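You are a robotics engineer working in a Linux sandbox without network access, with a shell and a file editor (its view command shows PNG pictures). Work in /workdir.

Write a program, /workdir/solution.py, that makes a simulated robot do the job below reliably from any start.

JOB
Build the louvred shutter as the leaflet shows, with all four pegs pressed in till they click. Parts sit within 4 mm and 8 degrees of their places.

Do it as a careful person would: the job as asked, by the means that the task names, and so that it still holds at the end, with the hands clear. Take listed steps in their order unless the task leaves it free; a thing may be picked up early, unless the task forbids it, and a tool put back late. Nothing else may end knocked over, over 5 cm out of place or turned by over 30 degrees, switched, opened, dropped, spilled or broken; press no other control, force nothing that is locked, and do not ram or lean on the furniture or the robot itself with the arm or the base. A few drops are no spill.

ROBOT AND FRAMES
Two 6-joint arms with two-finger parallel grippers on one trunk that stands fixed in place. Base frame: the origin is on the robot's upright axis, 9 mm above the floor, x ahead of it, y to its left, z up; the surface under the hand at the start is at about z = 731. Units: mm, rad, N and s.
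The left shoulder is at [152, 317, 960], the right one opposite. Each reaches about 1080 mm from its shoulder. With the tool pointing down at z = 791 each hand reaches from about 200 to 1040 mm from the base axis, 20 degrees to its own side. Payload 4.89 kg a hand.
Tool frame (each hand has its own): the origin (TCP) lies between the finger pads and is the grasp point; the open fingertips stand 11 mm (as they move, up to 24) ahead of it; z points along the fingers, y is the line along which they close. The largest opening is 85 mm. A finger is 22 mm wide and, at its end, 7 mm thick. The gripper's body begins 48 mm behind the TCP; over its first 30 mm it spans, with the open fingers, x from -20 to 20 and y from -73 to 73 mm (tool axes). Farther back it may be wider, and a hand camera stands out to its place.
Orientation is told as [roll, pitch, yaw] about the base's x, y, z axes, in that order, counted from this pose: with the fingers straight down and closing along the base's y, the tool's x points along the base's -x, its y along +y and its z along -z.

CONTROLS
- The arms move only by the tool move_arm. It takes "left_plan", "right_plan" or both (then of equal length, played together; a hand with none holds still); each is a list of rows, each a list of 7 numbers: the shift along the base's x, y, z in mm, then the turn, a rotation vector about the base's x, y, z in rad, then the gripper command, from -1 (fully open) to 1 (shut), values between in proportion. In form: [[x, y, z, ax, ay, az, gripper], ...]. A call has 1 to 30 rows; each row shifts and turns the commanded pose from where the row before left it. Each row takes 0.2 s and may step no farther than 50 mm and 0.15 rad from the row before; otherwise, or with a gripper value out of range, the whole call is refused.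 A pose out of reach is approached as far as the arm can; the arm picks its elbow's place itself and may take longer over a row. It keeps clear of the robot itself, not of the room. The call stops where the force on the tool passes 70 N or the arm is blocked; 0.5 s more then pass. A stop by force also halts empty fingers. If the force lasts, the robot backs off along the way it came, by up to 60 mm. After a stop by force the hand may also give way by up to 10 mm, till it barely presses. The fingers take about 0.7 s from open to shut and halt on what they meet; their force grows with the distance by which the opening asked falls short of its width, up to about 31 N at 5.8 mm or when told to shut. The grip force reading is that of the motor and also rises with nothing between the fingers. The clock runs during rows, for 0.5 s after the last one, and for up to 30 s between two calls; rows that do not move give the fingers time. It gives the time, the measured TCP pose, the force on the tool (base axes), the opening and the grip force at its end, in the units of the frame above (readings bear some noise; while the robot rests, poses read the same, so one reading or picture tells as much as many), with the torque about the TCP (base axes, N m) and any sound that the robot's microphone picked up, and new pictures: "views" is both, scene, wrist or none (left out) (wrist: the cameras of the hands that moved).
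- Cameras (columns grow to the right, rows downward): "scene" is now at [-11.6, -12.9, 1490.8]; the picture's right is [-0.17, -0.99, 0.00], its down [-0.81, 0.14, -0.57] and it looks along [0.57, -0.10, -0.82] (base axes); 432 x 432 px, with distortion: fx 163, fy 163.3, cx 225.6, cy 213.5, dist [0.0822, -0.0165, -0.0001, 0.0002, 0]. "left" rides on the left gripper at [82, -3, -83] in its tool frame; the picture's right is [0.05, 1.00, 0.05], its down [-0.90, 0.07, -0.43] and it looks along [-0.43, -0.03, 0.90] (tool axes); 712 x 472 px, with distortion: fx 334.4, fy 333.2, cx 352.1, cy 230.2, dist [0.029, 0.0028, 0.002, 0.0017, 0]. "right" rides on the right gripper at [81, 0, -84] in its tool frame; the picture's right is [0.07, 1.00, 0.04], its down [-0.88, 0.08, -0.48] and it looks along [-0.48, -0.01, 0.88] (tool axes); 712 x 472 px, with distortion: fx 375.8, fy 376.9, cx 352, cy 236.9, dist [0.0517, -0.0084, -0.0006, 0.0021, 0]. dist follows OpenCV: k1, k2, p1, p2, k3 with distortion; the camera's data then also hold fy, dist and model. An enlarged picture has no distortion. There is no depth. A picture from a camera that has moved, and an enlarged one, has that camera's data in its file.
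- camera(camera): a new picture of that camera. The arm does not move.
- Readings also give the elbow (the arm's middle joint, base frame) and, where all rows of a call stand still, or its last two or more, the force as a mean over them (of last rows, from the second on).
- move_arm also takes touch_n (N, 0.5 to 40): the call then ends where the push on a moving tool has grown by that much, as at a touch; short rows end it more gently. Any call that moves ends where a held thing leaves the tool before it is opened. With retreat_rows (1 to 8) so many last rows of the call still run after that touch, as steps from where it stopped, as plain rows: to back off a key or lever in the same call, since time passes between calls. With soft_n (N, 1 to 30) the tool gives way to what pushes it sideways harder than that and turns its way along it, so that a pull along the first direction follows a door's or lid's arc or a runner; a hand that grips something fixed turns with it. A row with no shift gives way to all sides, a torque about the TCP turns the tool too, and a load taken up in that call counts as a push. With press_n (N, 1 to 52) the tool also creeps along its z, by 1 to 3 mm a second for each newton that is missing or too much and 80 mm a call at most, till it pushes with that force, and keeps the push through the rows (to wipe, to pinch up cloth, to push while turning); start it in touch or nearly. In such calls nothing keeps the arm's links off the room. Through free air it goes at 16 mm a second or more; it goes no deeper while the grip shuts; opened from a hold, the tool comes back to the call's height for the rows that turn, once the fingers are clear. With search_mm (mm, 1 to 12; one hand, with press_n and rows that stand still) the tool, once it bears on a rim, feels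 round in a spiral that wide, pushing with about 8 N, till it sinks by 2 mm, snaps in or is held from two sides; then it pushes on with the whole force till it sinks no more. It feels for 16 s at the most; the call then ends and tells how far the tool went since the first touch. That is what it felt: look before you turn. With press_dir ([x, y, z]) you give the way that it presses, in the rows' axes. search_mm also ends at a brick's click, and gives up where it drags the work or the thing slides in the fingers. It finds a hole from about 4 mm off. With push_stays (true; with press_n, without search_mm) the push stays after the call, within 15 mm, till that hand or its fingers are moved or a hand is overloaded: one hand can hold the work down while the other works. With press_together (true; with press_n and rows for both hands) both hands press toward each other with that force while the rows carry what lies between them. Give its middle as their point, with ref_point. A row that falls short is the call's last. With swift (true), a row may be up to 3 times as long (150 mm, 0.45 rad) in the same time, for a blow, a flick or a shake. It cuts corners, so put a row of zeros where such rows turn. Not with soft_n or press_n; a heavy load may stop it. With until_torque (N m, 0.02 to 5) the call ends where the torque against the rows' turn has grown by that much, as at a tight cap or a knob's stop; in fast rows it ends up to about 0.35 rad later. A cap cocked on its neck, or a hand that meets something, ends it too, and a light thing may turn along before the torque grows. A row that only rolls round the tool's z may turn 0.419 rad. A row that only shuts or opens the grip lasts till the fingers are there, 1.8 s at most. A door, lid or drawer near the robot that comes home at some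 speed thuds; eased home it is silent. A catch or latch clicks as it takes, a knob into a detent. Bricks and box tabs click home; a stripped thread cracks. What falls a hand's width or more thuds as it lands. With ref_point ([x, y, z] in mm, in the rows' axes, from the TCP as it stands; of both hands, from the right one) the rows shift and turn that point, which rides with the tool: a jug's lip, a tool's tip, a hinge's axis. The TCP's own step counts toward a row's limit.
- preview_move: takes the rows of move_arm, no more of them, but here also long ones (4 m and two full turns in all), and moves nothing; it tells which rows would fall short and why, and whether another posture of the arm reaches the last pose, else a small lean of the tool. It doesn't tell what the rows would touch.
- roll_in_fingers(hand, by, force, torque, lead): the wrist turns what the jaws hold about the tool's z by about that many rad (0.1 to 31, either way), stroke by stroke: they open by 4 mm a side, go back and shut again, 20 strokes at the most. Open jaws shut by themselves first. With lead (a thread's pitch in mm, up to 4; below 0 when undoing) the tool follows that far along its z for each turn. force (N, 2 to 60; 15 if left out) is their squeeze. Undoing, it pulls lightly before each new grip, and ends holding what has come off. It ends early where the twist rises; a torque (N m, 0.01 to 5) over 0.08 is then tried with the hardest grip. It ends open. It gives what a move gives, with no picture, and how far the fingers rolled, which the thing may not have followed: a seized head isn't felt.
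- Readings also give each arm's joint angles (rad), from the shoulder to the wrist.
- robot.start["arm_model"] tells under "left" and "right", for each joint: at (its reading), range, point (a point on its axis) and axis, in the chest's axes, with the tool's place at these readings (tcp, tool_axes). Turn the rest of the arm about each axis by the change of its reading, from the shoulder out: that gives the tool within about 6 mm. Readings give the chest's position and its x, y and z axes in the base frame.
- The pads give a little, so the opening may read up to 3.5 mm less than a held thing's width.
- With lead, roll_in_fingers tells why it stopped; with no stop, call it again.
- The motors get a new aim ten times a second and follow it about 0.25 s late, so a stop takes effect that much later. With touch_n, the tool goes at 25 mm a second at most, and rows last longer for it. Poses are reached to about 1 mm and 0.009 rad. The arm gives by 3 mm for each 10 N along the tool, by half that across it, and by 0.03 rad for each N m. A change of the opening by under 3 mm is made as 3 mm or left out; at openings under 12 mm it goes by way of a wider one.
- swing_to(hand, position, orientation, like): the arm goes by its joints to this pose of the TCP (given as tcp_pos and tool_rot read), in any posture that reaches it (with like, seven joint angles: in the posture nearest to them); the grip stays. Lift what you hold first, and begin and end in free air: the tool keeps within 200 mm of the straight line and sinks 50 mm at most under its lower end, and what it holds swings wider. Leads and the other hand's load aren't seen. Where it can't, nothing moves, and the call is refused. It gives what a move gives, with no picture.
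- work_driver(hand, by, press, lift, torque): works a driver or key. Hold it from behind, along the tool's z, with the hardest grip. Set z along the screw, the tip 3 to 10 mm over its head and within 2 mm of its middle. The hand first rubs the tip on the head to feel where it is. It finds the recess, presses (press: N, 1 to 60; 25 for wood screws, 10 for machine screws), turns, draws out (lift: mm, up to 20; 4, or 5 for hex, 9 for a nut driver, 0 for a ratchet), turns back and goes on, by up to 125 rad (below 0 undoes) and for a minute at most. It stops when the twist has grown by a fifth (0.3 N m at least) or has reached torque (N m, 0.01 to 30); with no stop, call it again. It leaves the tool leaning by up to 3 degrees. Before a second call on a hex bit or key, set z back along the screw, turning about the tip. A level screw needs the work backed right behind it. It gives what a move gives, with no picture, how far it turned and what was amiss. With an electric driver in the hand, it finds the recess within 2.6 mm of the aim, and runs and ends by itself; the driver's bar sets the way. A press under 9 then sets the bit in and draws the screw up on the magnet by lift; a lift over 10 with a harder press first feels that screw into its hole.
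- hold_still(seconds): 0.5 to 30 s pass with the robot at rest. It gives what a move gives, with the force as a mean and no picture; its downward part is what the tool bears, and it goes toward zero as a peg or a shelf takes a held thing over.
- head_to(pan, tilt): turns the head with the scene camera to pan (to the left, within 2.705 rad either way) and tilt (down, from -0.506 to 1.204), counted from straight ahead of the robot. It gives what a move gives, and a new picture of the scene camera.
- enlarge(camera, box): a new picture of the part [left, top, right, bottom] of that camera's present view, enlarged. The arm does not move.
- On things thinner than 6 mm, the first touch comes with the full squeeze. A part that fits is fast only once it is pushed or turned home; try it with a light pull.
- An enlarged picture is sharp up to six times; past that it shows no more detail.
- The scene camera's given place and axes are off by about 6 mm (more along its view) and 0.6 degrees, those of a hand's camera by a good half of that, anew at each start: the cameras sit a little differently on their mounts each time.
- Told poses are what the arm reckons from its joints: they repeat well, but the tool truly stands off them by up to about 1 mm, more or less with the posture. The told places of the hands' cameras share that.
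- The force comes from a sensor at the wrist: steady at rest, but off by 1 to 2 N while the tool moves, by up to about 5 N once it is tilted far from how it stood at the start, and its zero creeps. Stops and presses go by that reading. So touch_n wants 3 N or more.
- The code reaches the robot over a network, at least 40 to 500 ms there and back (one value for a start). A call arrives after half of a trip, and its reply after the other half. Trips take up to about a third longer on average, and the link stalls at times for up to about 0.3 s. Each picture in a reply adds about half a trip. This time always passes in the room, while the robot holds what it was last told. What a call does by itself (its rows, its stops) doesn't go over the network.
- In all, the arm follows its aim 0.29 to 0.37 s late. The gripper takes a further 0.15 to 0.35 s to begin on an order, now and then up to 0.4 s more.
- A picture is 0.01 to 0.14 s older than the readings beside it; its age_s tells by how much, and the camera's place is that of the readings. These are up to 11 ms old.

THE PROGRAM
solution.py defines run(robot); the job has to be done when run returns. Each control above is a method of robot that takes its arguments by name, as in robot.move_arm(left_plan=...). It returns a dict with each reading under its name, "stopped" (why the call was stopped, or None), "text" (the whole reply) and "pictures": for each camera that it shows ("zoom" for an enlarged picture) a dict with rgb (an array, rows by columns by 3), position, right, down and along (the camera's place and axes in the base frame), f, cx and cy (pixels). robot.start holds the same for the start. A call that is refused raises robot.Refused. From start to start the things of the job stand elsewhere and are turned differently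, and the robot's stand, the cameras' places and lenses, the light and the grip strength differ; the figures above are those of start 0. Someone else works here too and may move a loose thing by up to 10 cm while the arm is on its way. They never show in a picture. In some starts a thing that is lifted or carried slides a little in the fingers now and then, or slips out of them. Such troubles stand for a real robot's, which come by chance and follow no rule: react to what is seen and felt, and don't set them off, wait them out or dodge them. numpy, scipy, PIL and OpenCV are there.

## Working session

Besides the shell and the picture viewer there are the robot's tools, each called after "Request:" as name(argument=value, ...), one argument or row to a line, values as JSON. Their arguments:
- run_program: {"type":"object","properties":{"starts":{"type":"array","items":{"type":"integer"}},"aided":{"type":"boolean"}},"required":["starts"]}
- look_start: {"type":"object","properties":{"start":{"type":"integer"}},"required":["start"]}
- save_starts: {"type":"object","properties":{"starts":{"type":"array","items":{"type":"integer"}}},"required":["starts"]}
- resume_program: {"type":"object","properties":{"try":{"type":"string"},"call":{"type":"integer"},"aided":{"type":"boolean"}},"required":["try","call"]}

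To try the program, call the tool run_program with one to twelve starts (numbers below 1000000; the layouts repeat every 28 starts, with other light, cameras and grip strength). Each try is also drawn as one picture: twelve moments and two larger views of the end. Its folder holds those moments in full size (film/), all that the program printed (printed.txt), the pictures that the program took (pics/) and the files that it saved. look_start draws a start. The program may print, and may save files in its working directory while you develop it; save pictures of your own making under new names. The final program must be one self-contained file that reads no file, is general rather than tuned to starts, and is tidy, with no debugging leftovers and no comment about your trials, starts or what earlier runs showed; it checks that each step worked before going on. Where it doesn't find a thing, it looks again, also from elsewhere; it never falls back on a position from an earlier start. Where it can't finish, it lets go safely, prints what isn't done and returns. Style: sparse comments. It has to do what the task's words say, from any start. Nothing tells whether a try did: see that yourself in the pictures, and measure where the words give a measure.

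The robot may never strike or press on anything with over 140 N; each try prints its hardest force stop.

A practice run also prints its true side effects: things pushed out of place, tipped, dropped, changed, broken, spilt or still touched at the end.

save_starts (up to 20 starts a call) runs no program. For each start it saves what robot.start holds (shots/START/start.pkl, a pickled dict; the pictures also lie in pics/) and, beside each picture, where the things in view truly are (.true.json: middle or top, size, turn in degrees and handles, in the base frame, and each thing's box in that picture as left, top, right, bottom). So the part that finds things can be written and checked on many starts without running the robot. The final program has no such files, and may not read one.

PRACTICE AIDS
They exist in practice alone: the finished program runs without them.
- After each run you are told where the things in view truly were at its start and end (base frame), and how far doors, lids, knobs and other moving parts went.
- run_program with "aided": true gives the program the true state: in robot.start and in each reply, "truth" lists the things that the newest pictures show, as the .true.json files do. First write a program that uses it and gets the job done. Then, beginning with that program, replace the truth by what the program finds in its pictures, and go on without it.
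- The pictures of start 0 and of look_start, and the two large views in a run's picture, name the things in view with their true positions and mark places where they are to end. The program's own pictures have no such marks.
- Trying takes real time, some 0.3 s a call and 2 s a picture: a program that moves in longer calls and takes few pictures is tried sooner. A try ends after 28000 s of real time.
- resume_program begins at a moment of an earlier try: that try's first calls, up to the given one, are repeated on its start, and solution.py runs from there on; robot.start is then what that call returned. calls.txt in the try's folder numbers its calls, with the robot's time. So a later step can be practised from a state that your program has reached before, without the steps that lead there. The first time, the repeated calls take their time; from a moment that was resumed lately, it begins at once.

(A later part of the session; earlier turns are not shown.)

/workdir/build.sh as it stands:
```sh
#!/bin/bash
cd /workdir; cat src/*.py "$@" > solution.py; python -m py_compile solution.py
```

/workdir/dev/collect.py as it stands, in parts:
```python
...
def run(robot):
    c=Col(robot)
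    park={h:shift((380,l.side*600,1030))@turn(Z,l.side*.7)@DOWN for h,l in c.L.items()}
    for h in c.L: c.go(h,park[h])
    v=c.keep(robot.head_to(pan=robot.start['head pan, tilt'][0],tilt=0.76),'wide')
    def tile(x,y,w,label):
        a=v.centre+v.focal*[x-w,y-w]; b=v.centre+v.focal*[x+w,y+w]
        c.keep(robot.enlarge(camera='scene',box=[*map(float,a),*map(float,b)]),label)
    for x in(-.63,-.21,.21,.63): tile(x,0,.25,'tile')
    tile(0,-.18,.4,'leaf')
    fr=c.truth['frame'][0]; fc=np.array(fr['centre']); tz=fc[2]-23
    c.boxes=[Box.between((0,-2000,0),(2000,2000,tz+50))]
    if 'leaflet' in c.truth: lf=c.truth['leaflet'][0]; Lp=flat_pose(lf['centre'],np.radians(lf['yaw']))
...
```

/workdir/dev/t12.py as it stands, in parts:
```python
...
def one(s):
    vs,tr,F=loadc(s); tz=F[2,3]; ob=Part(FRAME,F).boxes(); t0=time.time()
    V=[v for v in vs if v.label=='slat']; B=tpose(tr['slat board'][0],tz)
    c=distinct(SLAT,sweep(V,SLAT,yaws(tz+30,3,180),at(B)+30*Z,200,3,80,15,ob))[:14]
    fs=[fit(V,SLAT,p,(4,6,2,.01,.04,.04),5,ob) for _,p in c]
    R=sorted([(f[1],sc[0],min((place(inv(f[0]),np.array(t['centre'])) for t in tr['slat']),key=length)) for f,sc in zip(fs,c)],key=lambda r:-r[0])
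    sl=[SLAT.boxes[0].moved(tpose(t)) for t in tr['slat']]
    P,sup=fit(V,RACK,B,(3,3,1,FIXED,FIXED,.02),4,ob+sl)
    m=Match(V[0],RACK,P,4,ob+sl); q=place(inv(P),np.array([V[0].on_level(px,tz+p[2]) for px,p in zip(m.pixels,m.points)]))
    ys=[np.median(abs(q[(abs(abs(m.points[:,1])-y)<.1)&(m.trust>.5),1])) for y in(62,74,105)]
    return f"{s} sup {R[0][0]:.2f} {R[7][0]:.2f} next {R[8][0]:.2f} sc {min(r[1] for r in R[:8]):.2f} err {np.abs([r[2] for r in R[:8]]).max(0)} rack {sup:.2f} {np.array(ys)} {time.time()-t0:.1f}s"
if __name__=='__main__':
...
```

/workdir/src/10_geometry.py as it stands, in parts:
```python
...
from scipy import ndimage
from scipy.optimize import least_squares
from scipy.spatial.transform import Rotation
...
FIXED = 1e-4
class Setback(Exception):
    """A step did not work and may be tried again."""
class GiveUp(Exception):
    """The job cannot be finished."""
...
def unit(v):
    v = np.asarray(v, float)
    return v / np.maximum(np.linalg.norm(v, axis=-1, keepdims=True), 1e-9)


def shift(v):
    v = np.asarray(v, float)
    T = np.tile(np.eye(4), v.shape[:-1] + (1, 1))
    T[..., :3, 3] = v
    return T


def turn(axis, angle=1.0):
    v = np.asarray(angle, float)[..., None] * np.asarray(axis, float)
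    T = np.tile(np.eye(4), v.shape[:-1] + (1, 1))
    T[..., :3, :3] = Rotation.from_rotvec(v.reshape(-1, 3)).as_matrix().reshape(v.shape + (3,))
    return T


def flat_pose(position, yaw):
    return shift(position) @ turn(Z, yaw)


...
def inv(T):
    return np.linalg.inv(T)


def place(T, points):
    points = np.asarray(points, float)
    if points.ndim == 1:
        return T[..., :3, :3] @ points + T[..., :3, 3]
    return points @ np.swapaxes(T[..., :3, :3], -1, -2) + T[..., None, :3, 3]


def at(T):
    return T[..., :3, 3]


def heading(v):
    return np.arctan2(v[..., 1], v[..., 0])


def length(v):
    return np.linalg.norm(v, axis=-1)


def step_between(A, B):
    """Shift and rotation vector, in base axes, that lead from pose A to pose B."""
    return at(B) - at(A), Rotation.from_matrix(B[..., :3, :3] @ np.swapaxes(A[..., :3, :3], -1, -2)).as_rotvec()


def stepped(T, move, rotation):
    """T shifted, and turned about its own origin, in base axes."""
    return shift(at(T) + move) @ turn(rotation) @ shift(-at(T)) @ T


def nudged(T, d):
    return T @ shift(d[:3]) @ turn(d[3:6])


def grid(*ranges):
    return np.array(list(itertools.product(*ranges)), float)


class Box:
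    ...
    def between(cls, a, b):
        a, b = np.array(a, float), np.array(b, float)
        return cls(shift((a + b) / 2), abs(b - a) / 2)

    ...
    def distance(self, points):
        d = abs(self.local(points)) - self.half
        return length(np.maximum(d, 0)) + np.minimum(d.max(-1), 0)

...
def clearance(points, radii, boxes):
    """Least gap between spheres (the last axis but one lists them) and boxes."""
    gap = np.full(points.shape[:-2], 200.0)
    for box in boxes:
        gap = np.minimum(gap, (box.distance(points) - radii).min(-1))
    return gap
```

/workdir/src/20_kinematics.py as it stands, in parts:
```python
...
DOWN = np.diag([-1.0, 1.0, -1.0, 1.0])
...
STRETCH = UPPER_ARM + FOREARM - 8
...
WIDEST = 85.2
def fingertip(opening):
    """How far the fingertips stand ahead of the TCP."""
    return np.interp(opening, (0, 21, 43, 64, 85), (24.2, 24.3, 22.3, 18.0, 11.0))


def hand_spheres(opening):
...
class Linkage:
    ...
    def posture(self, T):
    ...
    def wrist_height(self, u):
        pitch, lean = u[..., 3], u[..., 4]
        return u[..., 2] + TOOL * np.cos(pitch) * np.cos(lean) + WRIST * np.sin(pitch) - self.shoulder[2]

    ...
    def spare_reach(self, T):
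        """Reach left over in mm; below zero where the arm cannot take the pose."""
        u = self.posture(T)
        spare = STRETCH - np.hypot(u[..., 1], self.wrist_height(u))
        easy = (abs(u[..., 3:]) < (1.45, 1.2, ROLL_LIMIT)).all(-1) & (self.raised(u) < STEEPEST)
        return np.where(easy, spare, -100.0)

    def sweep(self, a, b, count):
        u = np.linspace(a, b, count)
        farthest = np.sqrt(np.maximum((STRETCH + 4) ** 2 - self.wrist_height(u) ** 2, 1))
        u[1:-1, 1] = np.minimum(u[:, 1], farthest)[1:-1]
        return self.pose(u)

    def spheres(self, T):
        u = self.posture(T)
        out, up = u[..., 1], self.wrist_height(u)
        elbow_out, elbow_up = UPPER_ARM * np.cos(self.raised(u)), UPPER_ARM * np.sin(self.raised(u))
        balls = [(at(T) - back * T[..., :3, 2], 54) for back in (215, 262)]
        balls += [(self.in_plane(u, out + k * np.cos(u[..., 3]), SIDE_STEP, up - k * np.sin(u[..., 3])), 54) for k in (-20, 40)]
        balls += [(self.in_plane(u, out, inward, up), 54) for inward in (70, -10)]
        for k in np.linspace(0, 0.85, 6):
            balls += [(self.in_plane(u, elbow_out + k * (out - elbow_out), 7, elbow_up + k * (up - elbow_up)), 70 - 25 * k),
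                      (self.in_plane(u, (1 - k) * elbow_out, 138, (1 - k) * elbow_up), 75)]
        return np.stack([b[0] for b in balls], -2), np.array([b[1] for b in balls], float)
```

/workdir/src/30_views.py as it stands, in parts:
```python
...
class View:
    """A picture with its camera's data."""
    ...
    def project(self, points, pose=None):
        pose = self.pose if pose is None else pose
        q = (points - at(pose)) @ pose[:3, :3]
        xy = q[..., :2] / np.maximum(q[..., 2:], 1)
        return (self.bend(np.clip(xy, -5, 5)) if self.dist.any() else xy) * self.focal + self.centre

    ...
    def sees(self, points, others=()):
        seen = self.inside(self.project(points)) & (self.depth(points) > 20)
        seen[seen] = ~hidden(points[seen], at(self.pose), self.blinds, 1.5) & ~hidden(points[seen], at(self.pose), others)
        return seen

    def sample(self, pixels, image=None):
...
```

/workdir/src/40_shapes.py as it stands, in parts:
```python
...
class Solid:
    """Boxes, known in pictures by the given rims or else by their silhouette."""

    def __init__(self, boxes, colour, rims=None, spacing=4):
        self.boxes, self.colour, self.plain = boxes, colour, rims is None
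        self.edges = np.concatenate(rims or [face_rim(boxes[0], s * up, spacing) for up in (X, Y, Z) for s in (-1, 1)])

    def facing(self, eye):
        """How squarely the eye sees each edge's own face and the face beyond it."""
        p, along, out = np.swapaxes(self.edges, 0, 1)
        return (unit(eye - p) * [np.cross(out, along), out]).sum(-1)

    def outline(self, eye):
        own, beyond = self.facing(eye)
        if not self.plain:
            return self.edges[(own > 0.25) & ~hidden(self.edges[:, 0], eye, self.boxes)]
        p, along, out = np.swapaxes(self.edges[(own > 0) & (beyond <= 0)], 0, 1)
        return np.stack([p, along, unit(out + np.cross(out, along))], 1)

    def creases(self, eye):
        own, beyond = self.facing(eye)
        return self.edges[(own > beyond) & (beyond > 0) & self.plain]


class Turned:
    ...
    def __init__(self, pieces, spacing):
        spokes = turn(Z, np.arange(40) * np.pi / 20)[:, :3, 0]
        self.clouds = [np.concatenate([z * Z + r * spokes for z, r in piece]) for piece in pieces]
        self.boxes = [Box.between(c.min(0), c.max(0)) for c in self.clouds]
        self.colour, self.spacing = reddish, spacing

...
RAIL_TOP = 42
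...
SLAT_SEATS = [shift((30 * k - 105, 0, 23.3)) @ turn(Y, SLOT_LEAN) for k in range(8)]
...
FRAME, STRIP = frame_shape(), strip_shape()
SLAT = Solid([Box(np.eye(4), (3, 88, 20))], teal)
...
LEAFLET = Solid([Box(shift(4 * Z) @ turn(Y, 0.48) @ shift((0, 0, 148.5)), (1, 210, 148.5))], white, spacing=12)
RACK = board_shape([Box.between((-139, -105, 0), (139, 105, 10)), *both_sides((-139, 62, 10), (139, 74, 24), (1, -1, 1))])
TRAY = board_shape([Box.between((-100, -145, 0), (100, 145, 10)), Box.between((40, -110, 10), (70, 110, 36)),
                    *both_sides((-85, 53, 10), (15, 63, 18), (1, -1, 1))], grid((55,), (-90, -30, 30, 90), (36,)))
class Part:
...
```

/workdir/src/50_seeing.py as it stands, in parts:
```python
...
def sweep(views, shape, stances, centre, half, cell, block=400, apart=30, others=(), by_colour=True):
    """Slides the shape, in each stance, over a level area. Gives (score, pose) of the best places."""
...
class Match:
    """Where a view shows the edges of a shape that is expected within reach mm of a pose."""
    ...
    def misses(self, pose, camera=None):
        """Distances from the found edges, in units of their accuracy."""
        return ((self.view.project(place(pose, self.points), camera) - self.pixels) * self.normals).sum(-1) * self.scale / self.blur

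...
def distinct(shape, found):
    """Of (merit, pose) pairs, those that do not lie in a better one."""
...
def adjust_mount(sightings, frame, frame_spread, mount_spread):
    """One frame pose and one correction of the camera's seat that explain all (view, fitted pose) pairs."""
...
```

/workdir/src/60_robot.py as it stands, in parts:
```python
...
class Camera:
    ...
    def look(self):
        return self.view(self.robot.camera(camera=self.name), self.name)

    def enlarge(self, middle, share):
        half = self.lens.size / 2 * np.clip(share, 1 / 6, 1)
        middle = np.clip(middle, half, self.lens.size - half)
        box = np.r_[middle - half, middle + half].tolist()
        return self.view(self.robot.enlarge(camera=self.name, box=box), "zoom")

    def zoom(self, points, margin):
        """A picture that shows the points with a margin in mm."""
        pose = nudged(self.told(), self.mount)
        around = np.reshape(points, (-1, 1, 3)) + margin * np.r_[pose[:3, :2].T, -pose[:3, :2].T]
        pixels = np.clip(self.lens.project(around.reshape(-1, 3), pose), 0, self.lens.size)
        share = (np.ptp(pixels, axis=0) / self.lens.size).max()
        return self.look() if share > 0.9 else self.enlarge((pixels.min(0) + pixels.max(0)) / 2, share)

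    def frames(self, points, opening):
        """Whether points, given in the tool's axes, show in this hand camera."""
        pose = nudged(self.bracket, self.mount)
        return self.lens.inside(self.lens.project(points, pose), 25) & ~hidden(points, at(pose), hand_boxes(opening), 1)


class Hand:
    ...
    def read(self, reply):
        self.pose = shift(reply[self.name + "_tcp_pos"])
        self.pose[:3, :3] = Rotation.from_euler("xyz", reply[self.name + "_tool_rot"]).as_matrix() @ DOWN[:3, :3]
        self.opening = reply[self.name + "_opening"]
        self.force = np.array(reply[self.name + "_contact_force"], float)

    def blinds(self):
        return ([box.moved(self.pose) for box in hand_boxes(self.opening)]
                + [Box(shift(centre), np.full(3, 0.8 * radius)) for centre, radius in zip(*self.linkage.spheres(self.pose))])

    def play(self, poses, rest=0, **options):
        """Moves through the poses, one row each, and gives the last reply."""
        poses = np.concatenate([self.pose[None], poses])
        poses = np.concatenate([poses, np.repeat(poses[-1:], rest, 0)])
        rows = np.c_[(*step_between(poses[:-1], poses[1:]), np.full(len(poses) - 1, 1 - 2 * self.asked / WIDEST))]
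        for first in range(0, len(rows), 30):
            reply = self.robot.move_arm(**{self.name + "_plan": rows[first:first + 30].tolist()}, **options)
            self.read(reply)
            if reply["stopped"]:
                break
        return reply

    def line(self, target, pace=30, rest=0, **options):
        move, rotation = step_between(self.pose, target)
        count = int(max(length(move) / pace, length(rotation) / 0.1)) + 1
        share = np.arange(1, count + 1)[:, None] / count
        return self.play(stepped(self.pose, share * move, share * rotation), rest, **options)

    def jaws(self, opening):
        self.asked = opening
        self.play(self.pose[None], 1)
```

```bash
cd /workdir && cat > src/70_bench.py <<'E'
# ------------------------------------------------------------------- bench

USUAL_TABLE = 740
LEVEL = np.array((1, 1, 1, 0, 0, 1))


def headings(z, step, span=360, about=0.0):
    return flat_pose(z * Z, about + np.radians(np.arange(-span / 2, span / 2, step)))


def levelled(pose):
    return flat_pose(at(pose), heading(pose[:3, 0]))


class Bench:
    """The robot, what it knows of the table, and how it gets about there."""

    def __init__(self, robot):
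        self.robot = robot
        self.hands = []
        self.hands += [Hand(robot, "left", 1, self.hands), Hand(robot, "right", -1, self.hands)]
        self.scene = Camera(robot, "scene", self.hands)
        self.bearing = robot.start["head pan, tilt"][0]
        self.table = USUAL_TABLE
        self.frame = None
        self.fixtures, self.loose, self.built = {}, [], []

    def boxes(self, *but):
        parts = [self.frame, *self.fixtures.values(), *self.loose]
        parts += [Part(part.shape, self.frame.pose @ part.pose) for part in self.built if part not in but]
        return [box for part in parts if part and part not in but for box in part.boxes()]

    def obstacles(self, *but):
        return self.boxes(*but) + [Box.between((300, -2000, 0), (2000, 2000, self.table))]

    def other(self, hand):
        return self.hands[hand is self.hands[0]]

    def travel(self, hand, target, rest=1):
        linkage = hand.linkage
        boxes = self.obstacles() + self.other(hand).blinds()
        ends = linkage.posture(np.array([hand.pose, target]))
        routes = []
        for height, farthest in ((0, 2000), (130, 2000), (200, 2000), (200, 620), (300, 620), (240, 500)):
            lifted = np.maximum(ends, np.r_[-9, 0, self.table + height, -9, -9, -9])
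            drawn_in = np.minimum(lifted, np.r_[9, farthest, 2000, 9, 9, 9])
            poses = linkage.route([ends[0], lifted[0], *drawn_in, lifted[1], ends[1]])
            from_ends = np.minimum(length(at(poses) - at(hand.pose)), length(at(poses) - at(target)))
            excess = (hand.gap(poses, hand.opening, boxes) - np.minimum(0.2 * from_ends, 25)).min()
            if linkage.spare_reach(poses[1:]).min() > -8:
                routes.append((excess, poses))
                if excess > min(hand.gap(poses[[0, -1]], hand.opening, boxes).min() - 2, 5):
                    break
        excess, poses = max(routes, key=lambda r: r[0], default=(-np.inf, None))
        if excess < -12:
            raise Setback("no free way for the arm")
        reply = hand.play(paced(poses, 30 if hand.load else 45), rest)
        if reply["stopped"] or length(at(hand.pose) - at(target)) > 6:
            raise Setback(reply["stopped"] or "the arm fell short")

    def park(self, hand):
        side = hand.linkage.side
        home = hand.linkage.pose(np.array((0.5 * self.bearing + side * 0.75, 500, self.table + 210, 0, 0, 0)))
        if length(at(home) - at(hand.pose)) > 40:
            self.travel(hand, home, 0)

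    def go(self, hand, target):
        self.park(self.other(hand))
        self.travel(hand, target)

    def viewpoint(self, hand, target, distance, sight=-Z, roll=None):
        """The cost and pose of a look at a point along about the given line of sight."""
        linkage, camera = hand.linkage, hand.camera
        pitch, lean, rolls = grid(np.arange(-0.9, 0.7, 0.15), np.arange(-0.6, 0.7, 0.15), np.arange(-2.8, 2.9, 0.4)).T
        poses = turn(Z, linkage.posture(shift(target) @ DOWN)[0]) @ turn(Y, pitch) @ turn(X, lean) @ turn(Z, rolls) @ DOWN
        ray = camera.bracket[:3, :3] @ unit((0, -0.15, 1))
        poses[:, :3, 3] = target - place(poses, at(camera.bracket) + distance * ray)
        costs = length(poses[:, :3, :3] @ ray - unit(sight)) + 0.05 * np.hypot(pitch, lean)
        costs += 0.05 * abs(rolls - linkage.posture(hand.pose)[5]) if roll is None else 0.4 * abs(rolls - roll)
        costs[linkage.spare_reach(poses) < 3] = np.inf
        best = np.argsort(costs)[:300]
        costs = np.where(hand.gap(poses[best], hand.opening, self.obstacles()) > 20, costs[best], np.inf)
        return costs.min(), poses[best[costs.argmin()]]

    def peer(self, target, distance, sight=-Z, roll=None, hands=None):
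        """Brings the better placed hand's camera to bear on a point, and gives that hand."""
        options = [(*self.viewpoint(hand, target, distance, sight, roll), hand) for hand in hands or self.hands if not hand.load]
        cost, pose, hand = min(options, key=lambda o: o[0] + length(at(o[1]) - at(o[2].pose)) / 5000)
        if np.isinf(cost):
            raise Setback("no view of the place")
        hand.asked = WIDEST
        self.go(hand, pose)
        return hand

    def overview(self):
        """Enlarged scene pictures of the table's width."""
        for hand in self.hands:
            self.park(hand)
        lens = self.scene.lens
        return [self.scene.enlarge(lens.centre + lens.focal * (x, 0), 0.5 * lens.focal[0] / lens.size[0])
                for x in (-0.63, -0.21, 0.21, 0.63)]

    def middle(self, height):
        return np.array((830, 830 * np.sin(self.bearing), self.table + height))

    def spot_frame(self, views):
        hits = sweep(views, FRAME, headings(self.table, 4, 180), self.middle(45), (260, 600), 7, 1200, 60)
        guesses = [pose @ turn(Z, a) for _, pose in hits[:2] for a in (0, np.pi)]
        return best_fit(views, FRAME, guesses, (15, 15, 10, 0.01, 0.01, 0.05), 12)

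    def find_frame(self):
        """Turns the head till the frame shows, and gives the pictures that show it."""
        first = self.bearing
        for swing, tilt in ((0, 0.76), (0.4, 0.7), (-0.4, 0.7), (0, 0.95), (0, 0.55)):
            self.bearing = first + swing
            self.scene.lens = View(self.robot.head_to(pan=self.bearing, tilt=tilt)["pictures"]["scene"])
            views = self.overview()
            pose, support = self.spot_frame(views)
            if support > 0.45:
                self.frame = Part(FRAME, pose)
                return views
        raise GiveUp("the frame was not found")

    def find_leaflet(self):
        behind = at(self.frame.pose) + (230, 0, 130)
        views = [self.scene.zoom(behind, 450)]
        hits = sweep(views, LEAFLET, headings(self.frame.pose[2, 3], 4, 100), behind, 250, 10, 100, 60)
        pose, support = best_fit(views, LEAFLET, [p for _, p in hits[:3]], (20, 20, 2, FIXED, 0.01, 0.06), 20, self.frame.boxes())
        if support > 0.2:
            self.fixtures[LEAFLET] = Part(LEAFLET, pose)

    def calibrate(self, hand):
        """Learns how the hand's camera truly sits, from views of the frame."""
        sightings, pose = [], levelled(self.frame.pose)
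        for sight, roll in (((0, -0.3, -1), 1.6), ((0.2, 0, -1), 0), ((0.6, 0.3, -1), 0.3), ((0, 0.3, -1), -1.6), ((0.5, 0, -1), -2.7)):
            self.peer(place(pose, RAIL_TOP * Z), 300, sight, roll, [hand])
            views = [hand.camera.look()]
            guesses = [p for rise in (-16, 0, 16)
                       for _, p in sweep(views, FRAME, headings(pose[2, 3] + rise, 1.5, 6, heading(pose[:3, 0])),
                                         place(pose, (44 + rise) * Z), 50, 4)[:1]]
            found, support = best_fit(views, FRAME, guesses, (10, 10, 15, 0.01, 0.01, 0.03), 10)
            if support > 0.5:
                sightings.append((views[0], found))
        if len(sightings) < 3:
            raise Setback("the frame did not show in the hand's camera")
        pose, hand.camera.mount = adjust_mount(sightings, pose, (30, 30, 30, FIXED, FIXED, 0.05), (3, 3, 6, 0.008, 0.008, 0.008))
        self.frame.pose, self.table = pose, pose[2, 3]

    def survey(self):
        views = self.find_frame()
        seen_at = self.frame.pose
        self.find_leaflet()
        for hand in self.hands:
            self.calibrate(hand)
        _, self.scene.mount = adjust_mount([(v, seen_at) for v in views], self.frame.pose, np.full(6, FIXED), (6, 6, 12, 0.012, 0.012, 0.012))
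        for view in views:
            view.pose = nudged(view.told, self.scene.mount)
        self.find_leaflet()
        self.find_strips(views)
        self.find_slats(views)

    def of_kind(self, shape):
        return [part for part in self.loose if part.shape is shape]

    def forget(self, shape):
        self.loose = [part for part in self.loose if part.shape is not shape]

    def find_board(self, views, shape, near):
        others = self.boxes(self.fixtures.get(shape))
        hits = sweep(views, shape, headings(self.table, 3), np.r_[near[:2], self.table + 20], 90, 3, 200, 8, others)
        pose, support = best_fit(views, shape, [p for _, p in hits[:6]], (5, 5, 0.5, FIXED, FIXED, 0.03), 5, others)
        if support > 0.5:
            self.fixtures[shape] = Part(shape, pose)

    def find_strips(self, views):
        self.forget(STRIP)
        others = self.frame.boxes()
        hits = distinct(STRIP, sweep(views, STRIP, headings(self.table + 24, 3, 180), self.middle(30), (300, 800), 4, 600, 25, others))
        fits = [fit(views, STRIP, pose, (6, 4, 3, 0.1, 0.01, 0.03), 6, others)[::-1] for _, pose in hits[:6]]
        self.loose += [Part(STRIP, pose) for support, pose in distinct(STRIP, fits)[:2] if support > 0.5]
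        if TRAY not in self.fixtures and self.of_kind(STRIP):
            self.find_board(views, TRAY, np.mean([at(strip.pose) for strip in self.of_kind(STRIP)], 0))

    def find_slats(self, views):
        self.forget(SLAT)
        for centre in patches(views, teal, self.middle(35), (330, 800), self.boxes())[:1]:
            close = [self.peer(centre, 330).camera.look()]
            others = self.frame.boxes()
            hits = distinct(SLAT, sweep(close, SLAT, headings(self.table + 30, 3, 180), centre, 200, 3, 80, 15, others))
            fits = [fit(close, SLAT, pose, (4, 6, 0.3, 0.003, 0.03, 0.04), 5, others)[::-1] for _, pose in hits[:12]]
            self.loose += [Part(SLAT, pose) for support, pose in distinct(SLAT, fits)[:8] if support > 0.45]
            if RACK not in self.fixtures:
                self.find_board(close, RACK, centre)


E
cat >> src/50_seeing.py <<'E'
def patches(views, colour, centre, half, others):
    """Middles of the areas of a colour on a level, largest first."""
    ground = centre + np.stack(np.meshgrid(*(np.arange(-h, h, 3.0) for h in half), 0.0), -1)[:, :, 0]
    mask = np.any([view.sees(ground, others) & (colour(view.sample(view.project(ground))) > 0.8) for view in views], 0)
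    labels, count = ndimage.label(ndimage.binary_dilation(mask, iterations=7))
    groups = sorted((ground[mask & (labels == k + 1)] for k in range(count)), key=len, reverse=True)
    return [np.percentile(group, (2, 98), axis=0).mean(0) for group in groups if len(group) > 40]


E
python - <<'E'
s=open('src/20_kinematics.py').read()
a=s.index('    def sweep(self'); b=s.index('    def spheres(self')
s=s[:a]+'''    def route(self, postures):
        u = np.concatenate([np.linspace(a, b, int((abs(b - a) / (0.03, 20, 20, 0.06, 0.06, 0.1)).max()) + 2)
                            for a, b in zip(postures, postures[1:])])
        farthest = np.sqrt(np.maximum((STRETCH + 4) ** 2 - self.wrist_height(u) ** 2, 1))
        u[1:-1, 1] = np.minimum(u[:, 1], farthest)[1:-1]
        return self.pose(u)

'''+s[b:]
s=s.rstrip('\n')+'''


def paced(poses, pace):
    """Poses for evenly timed rows along a path, slower at both ends."""
    move, rotation = step_between(poses[:-1], poses[1:])
    run = np.r_[0, np.cumsum(np.maximum(length(move) / pace, length(rotation) * 330 / pace) + 1e-6)]
    count = int(run[-1]) + 3
    speed = np.minimum(np.minimum(np.arange(count), np.arange(count)[::-1]) + 1, 3)
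    marks = np.interp(np.cumsum(speed) / speed.sum() * run[-1], run, np.arange(len(run)))
    k = np.minimum(marks.astype(int), len(move) - 1)
    share = (marks - k)[:, None]
    return stepped(poses[k], share * move[k], share * rotation[k])


'''
open('src/20_kinematics.py','w').write(s)
s=open('src/60_robot.py').read()
s=s.replace('''    def play(self''','''    def gap(self, poses, opening, boxes):
        """The room that hand, load and arm would have at each pose, less a margin."""
        points, radii = hand_spheres(opening)
        if self.load:
            load = place(self.hold, self.load.shape.hull)
            points, radii = np.r_[points, load], np.r_[radii, np.zeros(len(load))]
        joints, girths = self.linkage.spheres(poses)
        return np.minimum(clearance(place(poses, points), 1.1 * radii + 0.4, boxes), clearance(joints, girths + 12, boxes))

    def play(self''')
open('src/60_robot.py','w').write(s)
s=open('src/40_shapes.py').read()
s=s.replace('''for s in (-1, 1)])

    def facing''','''for s in (-1, 1)])
        self.hull = self.edges[::4, 0]

    def facing''').replace("        self.colour, self.spacing = reddish, spacing","        self.hull = np.concatenate(self.clouds)[::10]\n        self.colour, self.spacing = reddish, spacing")
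open('src/40_shapes.py','w').write(s)
s=open('src/10_geometry.py').read()
s=s.replace('''    gap = np.full(points.shape[:-2], 200.0)
    for box in boxes:
        gap = np.minimum(gap, (box.distance(points) - radii).min(-1))
    return gap''','''    gap = np.full(points.shape[:-2], 60.0)
    low, high = (points - radii[:, None]).min(-2), (points + radii[:, None]).max(-2)
    for box in boxes:
        corners = box.corners()
        near = np.maximum(low - corners.max(0), corners.min(0) - high).max(-1) < gap.clip(0)
        gap[near] = np.minimum(gap[near], (box.distance(points[near]) - radii).min(-1))
    return gap''')
open('src/10_geometry.py','w').write(s)
E
cat > src/80_job.py <<'E'
# --------------------------------------------------------------------- job

class Grasps:
    """Ways to hold a kind of part: tool poses in its axes, their costs, and the jaw openings."""

    def __init__(self, poses, costs, width, wide, release):
        self.poses, self.costs = poses, costs
        self.width, self.wide, self.release = width, wide, release


def slat_grasps():
    tilt, offset, side = grid(np.radians(np.arange(-50, 51, 10)), (-50, -35, -20, 0, 20, 35, 50), (-np.pi / 2, np.pi / 2)).T
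    poses = shift(np.outer(offset, Y) + 20 * Z) @ turn(X, tilt) @ turn(Z, side) @ DOWN @ shift((21 - fingertip(6)) * Z)
    return Grasps(poses, (tilt / 0.5) ** 2 + (offset / 45) ** 2, 6, 24, 13)


SLAT_GRASPS = slat_grasps()
HALF_TURNS = turn(Z, np.array((0, np.pi)))


class Job(Bench):
    def effort(self, hand, poses, way, opening, boxes):
        """The cost of working at each pose and leaving it by the shift way; infinite where that can't be done."""
        stages = shift(np.outer((0, 0.15, 0.4, 1), way))[:, None] @ poses
        reach = hand.linkage.spare_reach(stages).min(0)
        gap = np.zeros(len(poses))
        gap[reach > 0] = hand.gap(stages[:, reach > 0], opening, boxes).min(0)
        return np.where(gap > 0, 1 / (abs(gap) + 1) + 15 / (abs(reach) + 8), np.inf)

    def slat_efforts(self, hand, seat):
        """For each grasp: the least cost of bringing a slat into a slot, and the pose to let it go at."""
        pose = self.frame.pose @ seat
        goals = [(short / 20, seat @ shift(short * Z) @ flip) for short in (1.5, 8, 14, 19, 24) for flip in HALF_TURNS]
        costs = np.array([extra + self.effort(hand, self.frame.pose @ goal @ SLAT_GRASPS.poses, 55 * pose[:3, 2],
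                                              SLAT_GRASPS.release, self.obstacles()) for extra, goal in goals])
        return costs.min(0), [goals[k][1] for k in costs.argmin(0)]

    def plan_slat(self):
        """Shares the slats among the open slots, and gives hand, slat, grasp and goal for the next one."""
        seats, slats = SLAT_SEATS[len(self.built):], self.of_kind(SLAT)
        if not slats:
            raise Setback("no slat in sight")
        costs, goals = [], []
        for hand in self.hands:
            ends = place(inv(SLAT_GRASPS.poses), [(0, -88, 20), (0, 88, 20)])
            blind = ~(hand.camera.frames(ends, 6) & (ends[..., 0] > 0)).any(1)
            taking = [self.effort(hand, slat.pose @ SLAT_GRASPS.poses, 60 * Z, SLAT_GRASPS.wide, self.obstacles()) for slat in slats]
            setting = [self.slat_efforts(hand, seat) for seat in seats]
            costs.append(np.array([s[0] for s in setting])[:, None] + taking + SLAT_GRASPS.costs + 3 * blind)
            goals.append(setting[0][1])
        costs = np.array(costs)
        table = np.minimum(costs.min((0, 3)), 100)[:len(slats)]
        table[0] = np.where(table[0] < 100, table[0], 1000)
        k = linear_sum_assignment(table)[1][0]
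        h, g = np.unravel_index(costs[:, 0, k].argmin(), costs[:, 0, k].shape)
        if np.isinf(costs[h, 0, k, g]):
            raise Setback("no way to bring a slat to its slot")
        return self.hands[h], slats[k], SLAT_GRASPS.poses[g], goals[h][g]

    def take(self, hand, part, grasp, grasps, way):
        hand.asked = WIDEST
        self.go(hand, shift(way) @ part.pose @ grasp)
        views = [hand.camera.look()]
        pose, support = fit(views, part.shape, part.pose, (3, 4, 0.5, 0.003, 0.03, 0.02), 5, self.boxes(part))
        if support < 0.45:
            raise Setback("the part is no longer there")
        part.pose = pose
        hand.asked = grasps.wide
        hand.line(shift(0.6 * way) @ pose @ grasp, 10, 3)
        if hand.line(pose @ grasp, 5, touch_n=6)["stopped"]:
            raise Setback("the fingers met something")
        hand.jaws(0)
        if abs(hand.opening - grasps.width + 1.5) > 3:
            raise Setback("the grip missed")
        self.loose.remove(part)
        hand.load, hand.hold = part, inv(grasp)
        hand.line(shift(way) @ hand.pose, 12)

    def check_frame(self, views):
        load = [box for hand in self.hands if hand.load for box in Part(hand.load.shape, hand.pose @ hand.hold).boxes()]
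        pose, support = fit(views, FRAME, self.frame.pose, (2, 2, 0.7, 0.002, 0.002, 0.015), 5, self.boxes(self.frame) + load)
        if support < 0.45:
            raise Setback("the frame is no longer there")
        self.frame.pose = flat_pose(np.r_[at(pose)[:2], self.table], heading(pose[:3, 0]))
        return pose

    def set_slat(self):
        seat = SLAT_SEATS[len(self.built)]
        hand, slat, grasp, goal = self.plan_slat()
        self.take(hand, slat, grasp, SLAT_GRASPS, 60 * Z)
        above = shift(at(seat) + 52 * seat[:3, 2] - at(goal)) @ goal
        self.travel(hand, self.frame.pose @ above @ inv(hand.hold))
        views = [hand.camera.look()]
        pose, support = fit(views, SLAT, hand.pose @ hand.hold, (0.7, 5, 1, 0.01, 0.01, 0.01), 5)
        hand.hold = inv(hand.pose) @ pose
        frame = self.check_frame(views)
        for offset in (0, 1.2, -1.2, 2.4, -2.4):
            hand.line(frame @ above @ shift((0, offset, -4)) @ inv(hand.hold), 5)
            hand.line(frame @ goal @ shift((0, offset, 0)) @ inv(hand.hold), 5, touch_n=4)
            if at(inv(frame @ goal) @ hand.pose @ hand.hold)[2] < 10:
                break
        hand.jaws(SLAT_GRASPS.release)
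        hand.load = None
        hand.line(shift(55 * (frame @ seat)[:3, 2]) @ hand.pose, 15)
        self.built.append(Part(SLAT, seat))
        hand.camera.look()


def run(robot):
    job = Job(robot)
    job.survey()
    for _ in SLAT_SEATS:
        job.set_slat()
    for hand in job.hands:
        job.park(hand)
E
sed -i 's/from scipy.optimize import least_squares/from scipy.optimize import linear_sum_assignment/' src/10_geometry.py
cat > dev/debug.py <<'E'


import time as _time, pickle as _pickle, traceback as _tb, sys as _sys
np.set_printoptions(precision=1,suppress=True,linewidth=220)
_f=open('log.txt','w'); _t0=_time.time(); _S=dict(n=0,clock=0,job=None,pic=0,truth=None,depth=0)
def LOG(*a): print(f"[{_S['n']} {_S['clock']:.0f}s r{_time.time()-_t0:.0f}]",*a,file=_f,flush=True)
_NAMES={id(v):k for k,v in list(globals().items()) if isinstance(v,(Solid,Turned))}
def _pose(T): return f"{at(T)} r{np.degrees(Rotation.from_matrix(T[:3,:3]).as_rotvec())}"
class _Spy:
    def __init__(s,r): s._r=r; s.start=r.start; s.Refused=r.Refused
    def __getattr__(s,name):
        f=getattr(s._r,name)
        def call(**k):
            rep=f(**k); _S['n']+=1; _S['clock']=rep.get('clock',_S['clock'])
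            if 'truth' in rep and rep.get('pictures'): _S['truth']=rep['truth']
            odd=[l for l in rep['text'].split('\n') if not l.startswith(('clock','left','right','chest','head','stopped'))] if name=='move_arm' else []
            if rep.get('stopped') or odd:
                h='left' if 'left_plan' in k else 'right'
                LOG('  !',h,(rep.get('stopped') or '').replace('the force on the tool changed by as much as was asked; the commanded pose now lies on the row\'s line, as far along as the tool got','touch')[:200],odd or '','F',rep.get(h+'_contact_force'),'op',rep.get(h+'_opening'))
            return rep
        return call
_fit=fit
def fit(views,shape,pose,spread,reach=6,others=()):
    P,sup=_fit(views,shape,pose,spread,reach,others); who=_sys._getframe(1).f_code.co_name
    if who in Job.__dict__ or who in('check_frame','follow'): _note(who,views,shape,pose,P,sup,others)
    return P,sup
_best=best_fit
def best_fit(views,shape,poses,spread,reach,others=()):
    poses=list(poses); P,sup=_best(views,shape,poses,spread,reach,others)
    if P is not None: _note(_sys._getframe(1).f_code.co_name,views,shape,poses[0],P,sup,others)
    return P,sup
def _note(who,views,shape,pose,P,sup,others):
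    nm=_NAMES.get(id(shape),'?'); tr=''
    c=[t for t in _S['truth'] or [] if t['name'].endswith(nm.lower())]
    if c: tr='true '+str(min((place(inv(P),np.array(t['centre'])) for t in c),key=length))
    LOG('  fit',who,nm,f'{sup:.2f}','d',_pose(inv(pose)@P),tr)
    if who in('calibrate','spot_frame','find_leaflet','find_board') and sup>.5: return
    for j,v in enumerate(views[:2]):
        im=np.clip(v.image[:,:,::-1],0,255).astype(np.uint8).copy(); m=Match(v,shape,P,1.2,others); ok=m.trust*np.exp(-(m.misses(P)/2)**2)
        for p,g in zip(v.project(place(P,m.points)),ok): cv2.circle(im,tuple((p*16).round().astype(int).tolist()),24,(0,255,0) if g>.5 else (0,0,255),-1,cv2.LINE_AA,4)
        cv2.imwrite(f"o{_S['n']:03d}_{nm}{j}.jpg",im)
def _wrap(cls,name,after):
    f=getattr(cls,name,None)
    if not f: return
    def g(self,*a,**k):
        try: r=f(self,*a,**k)
        except Setback as e:
            if not getattr(e,'told',0): LOG('SETBACK',name,e); e.told=1
            raise
        t=after(self,r,*a,**k)
        if t is not None: LOG(name,t)
        return r
    setattr(cls,name,g)
def _line(h,r,T,*a,**k):
    if 'touch_n' in k or 'press_n' in k:
        j=_S['job']; return f"{k} short {at(inv(h.pose)@T)} F{h.force}"+(f" load {_pose(inv(j.frame.pose)@h.pose@h.hold)}" if h.load else '')
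_wrap(Hand,'line',_line)
_wrap(Hand,'jaws',lambda h,r,o:f'{h.name} {o:.0f} -> {h.opening}')
_wrap(Bench,'__init__',lambda j,r,*a:_S.update(job=j))
_wrap(Bench,'survey',lambda j,r:f"{_pose(j.frame.pose)} loose {[_NAMES[id(p.shape)][:2] for p in j.loose]} {[_NAMES[id(k)] for k in j.fixtures]}")
_wrap(Job,'plan_slat',lambda j,r:f"{r[0].name} {at(r[1].pose)} grasp {at(r[2])} tilt {np.degrees(np.arcsin(r[2][1,2])):.0f} camside {r[2][1,0]:.0f} goal {at(r[3])}")
for _n in('travel','take','peer','set_slat','set_strip','set_peg','recover'): _wrap(Job,_n,lambda *a,**k:None)
_run=run
def run(robot):
    try: _run(_Spy(robot))
    except Exception: LOG(_tb.format_exc()); print('EXC',_tb.format_exc()[-150:])
    LOG('end')
E
./build.sh dev/debug.py
```

```text
(no output)
```

Request:
run_program(
  starts=[0],
  aided=true,
)

```text
start 0: the program ran to its end; ended at 1 s after 1 calls; force stops 0; side effects: none; picture: runs/012_start0/film.png
truly, at the start (base frame, mm): white shutter frame middle [745.0, -117.0, 754.0], turned -104.0 degrees; teal slat middle [861.0, 320.0, 761.0], turned 83.0 degrees; teal slat middle [856.0, 284.0, 761.0], turned 83.0 degrees; teal slat middle [852.0, 249.0, 761.0], turned 83.0 degrees; teal slat middle [847.0, 213.0, 761.0], turned 83.0 degrees; teal slat middle [843.0, 177.0, 761.0], turned 83.0 degrees; teal slat middle [838.0, 141.0, 761.0], turned 83.0 degrees; teal slat middle [833.0, 106.0, 761.0], turned 83.0 degrees; teal slat middle [829.0, 70.0, 761.0], turned 83.0 degrees; white cover strip middle [719.0, -363.0, 755.0], turned 162.0 degrees; white cover strip middle [726.0, -441.0, 755.0], turned 168.0 degrees; wooden peg middle [664.0, -493.0, 762.0], turned -67.0 degrees; wooden peg middle [720.0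, -513.0, 762.0], turned 133.0 degrees; wooden peg middle [537.0, -420.0, 739.0], turned 125.0 degrees; peg board middle [710.0, -451.0, 749.0], turned -109.0 degrees
truly, at the end (base frame, mm): white shutter frame middle [745.0, -117.0, 754.0], turned -104.0 degrees; teal slat middle [861.0, 320.0, 761.0], turned 83.0 degrees; teal slat middle [856.0, 284.0, 761.0], turned 83.0 degrees; teal slat middle [852.0, 249.0, 761.0], turned 83.0 degrees; teal slat middle [847.0, 213.0, 761.0], turned 83.0 degrees; teal slat middle [843.0, 177.0, 761.0], turned 83.0 degrees; teal slat middle [838.0, 141.0, 761.0], turned 83.0 degrees; teal slat middle [833.0, 106.0, 761.0], turned 83.0 degrees; teal slat middle [829.0, 70.0, 761.0], turned 83.0 degrees; white cover strip middle [719.0, -363.0, 755.0], turned 162.0 degrees; white cover strip middle [726.0, -441.0, 755.0], turned 168.0 degrees; wooden peg middle [664.0, -493.0, 762.0], turned -67.0 degrees; wooden peg middle [720.0, -513.0, 762.0], turned 133.0 degrees; wooden peg middle [537.0, -420.0, 739.0], turned 125.0 degrees; peg board middle [710.0, -451.0, 749.0], turned -109.0 degrees
EXC     ~^^^^^^^^^^^^^
  File "solution.py", line 849, in travel
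    raise Setback("no free way for the arm")
<run_path>.Setback: no free way for the arm
```

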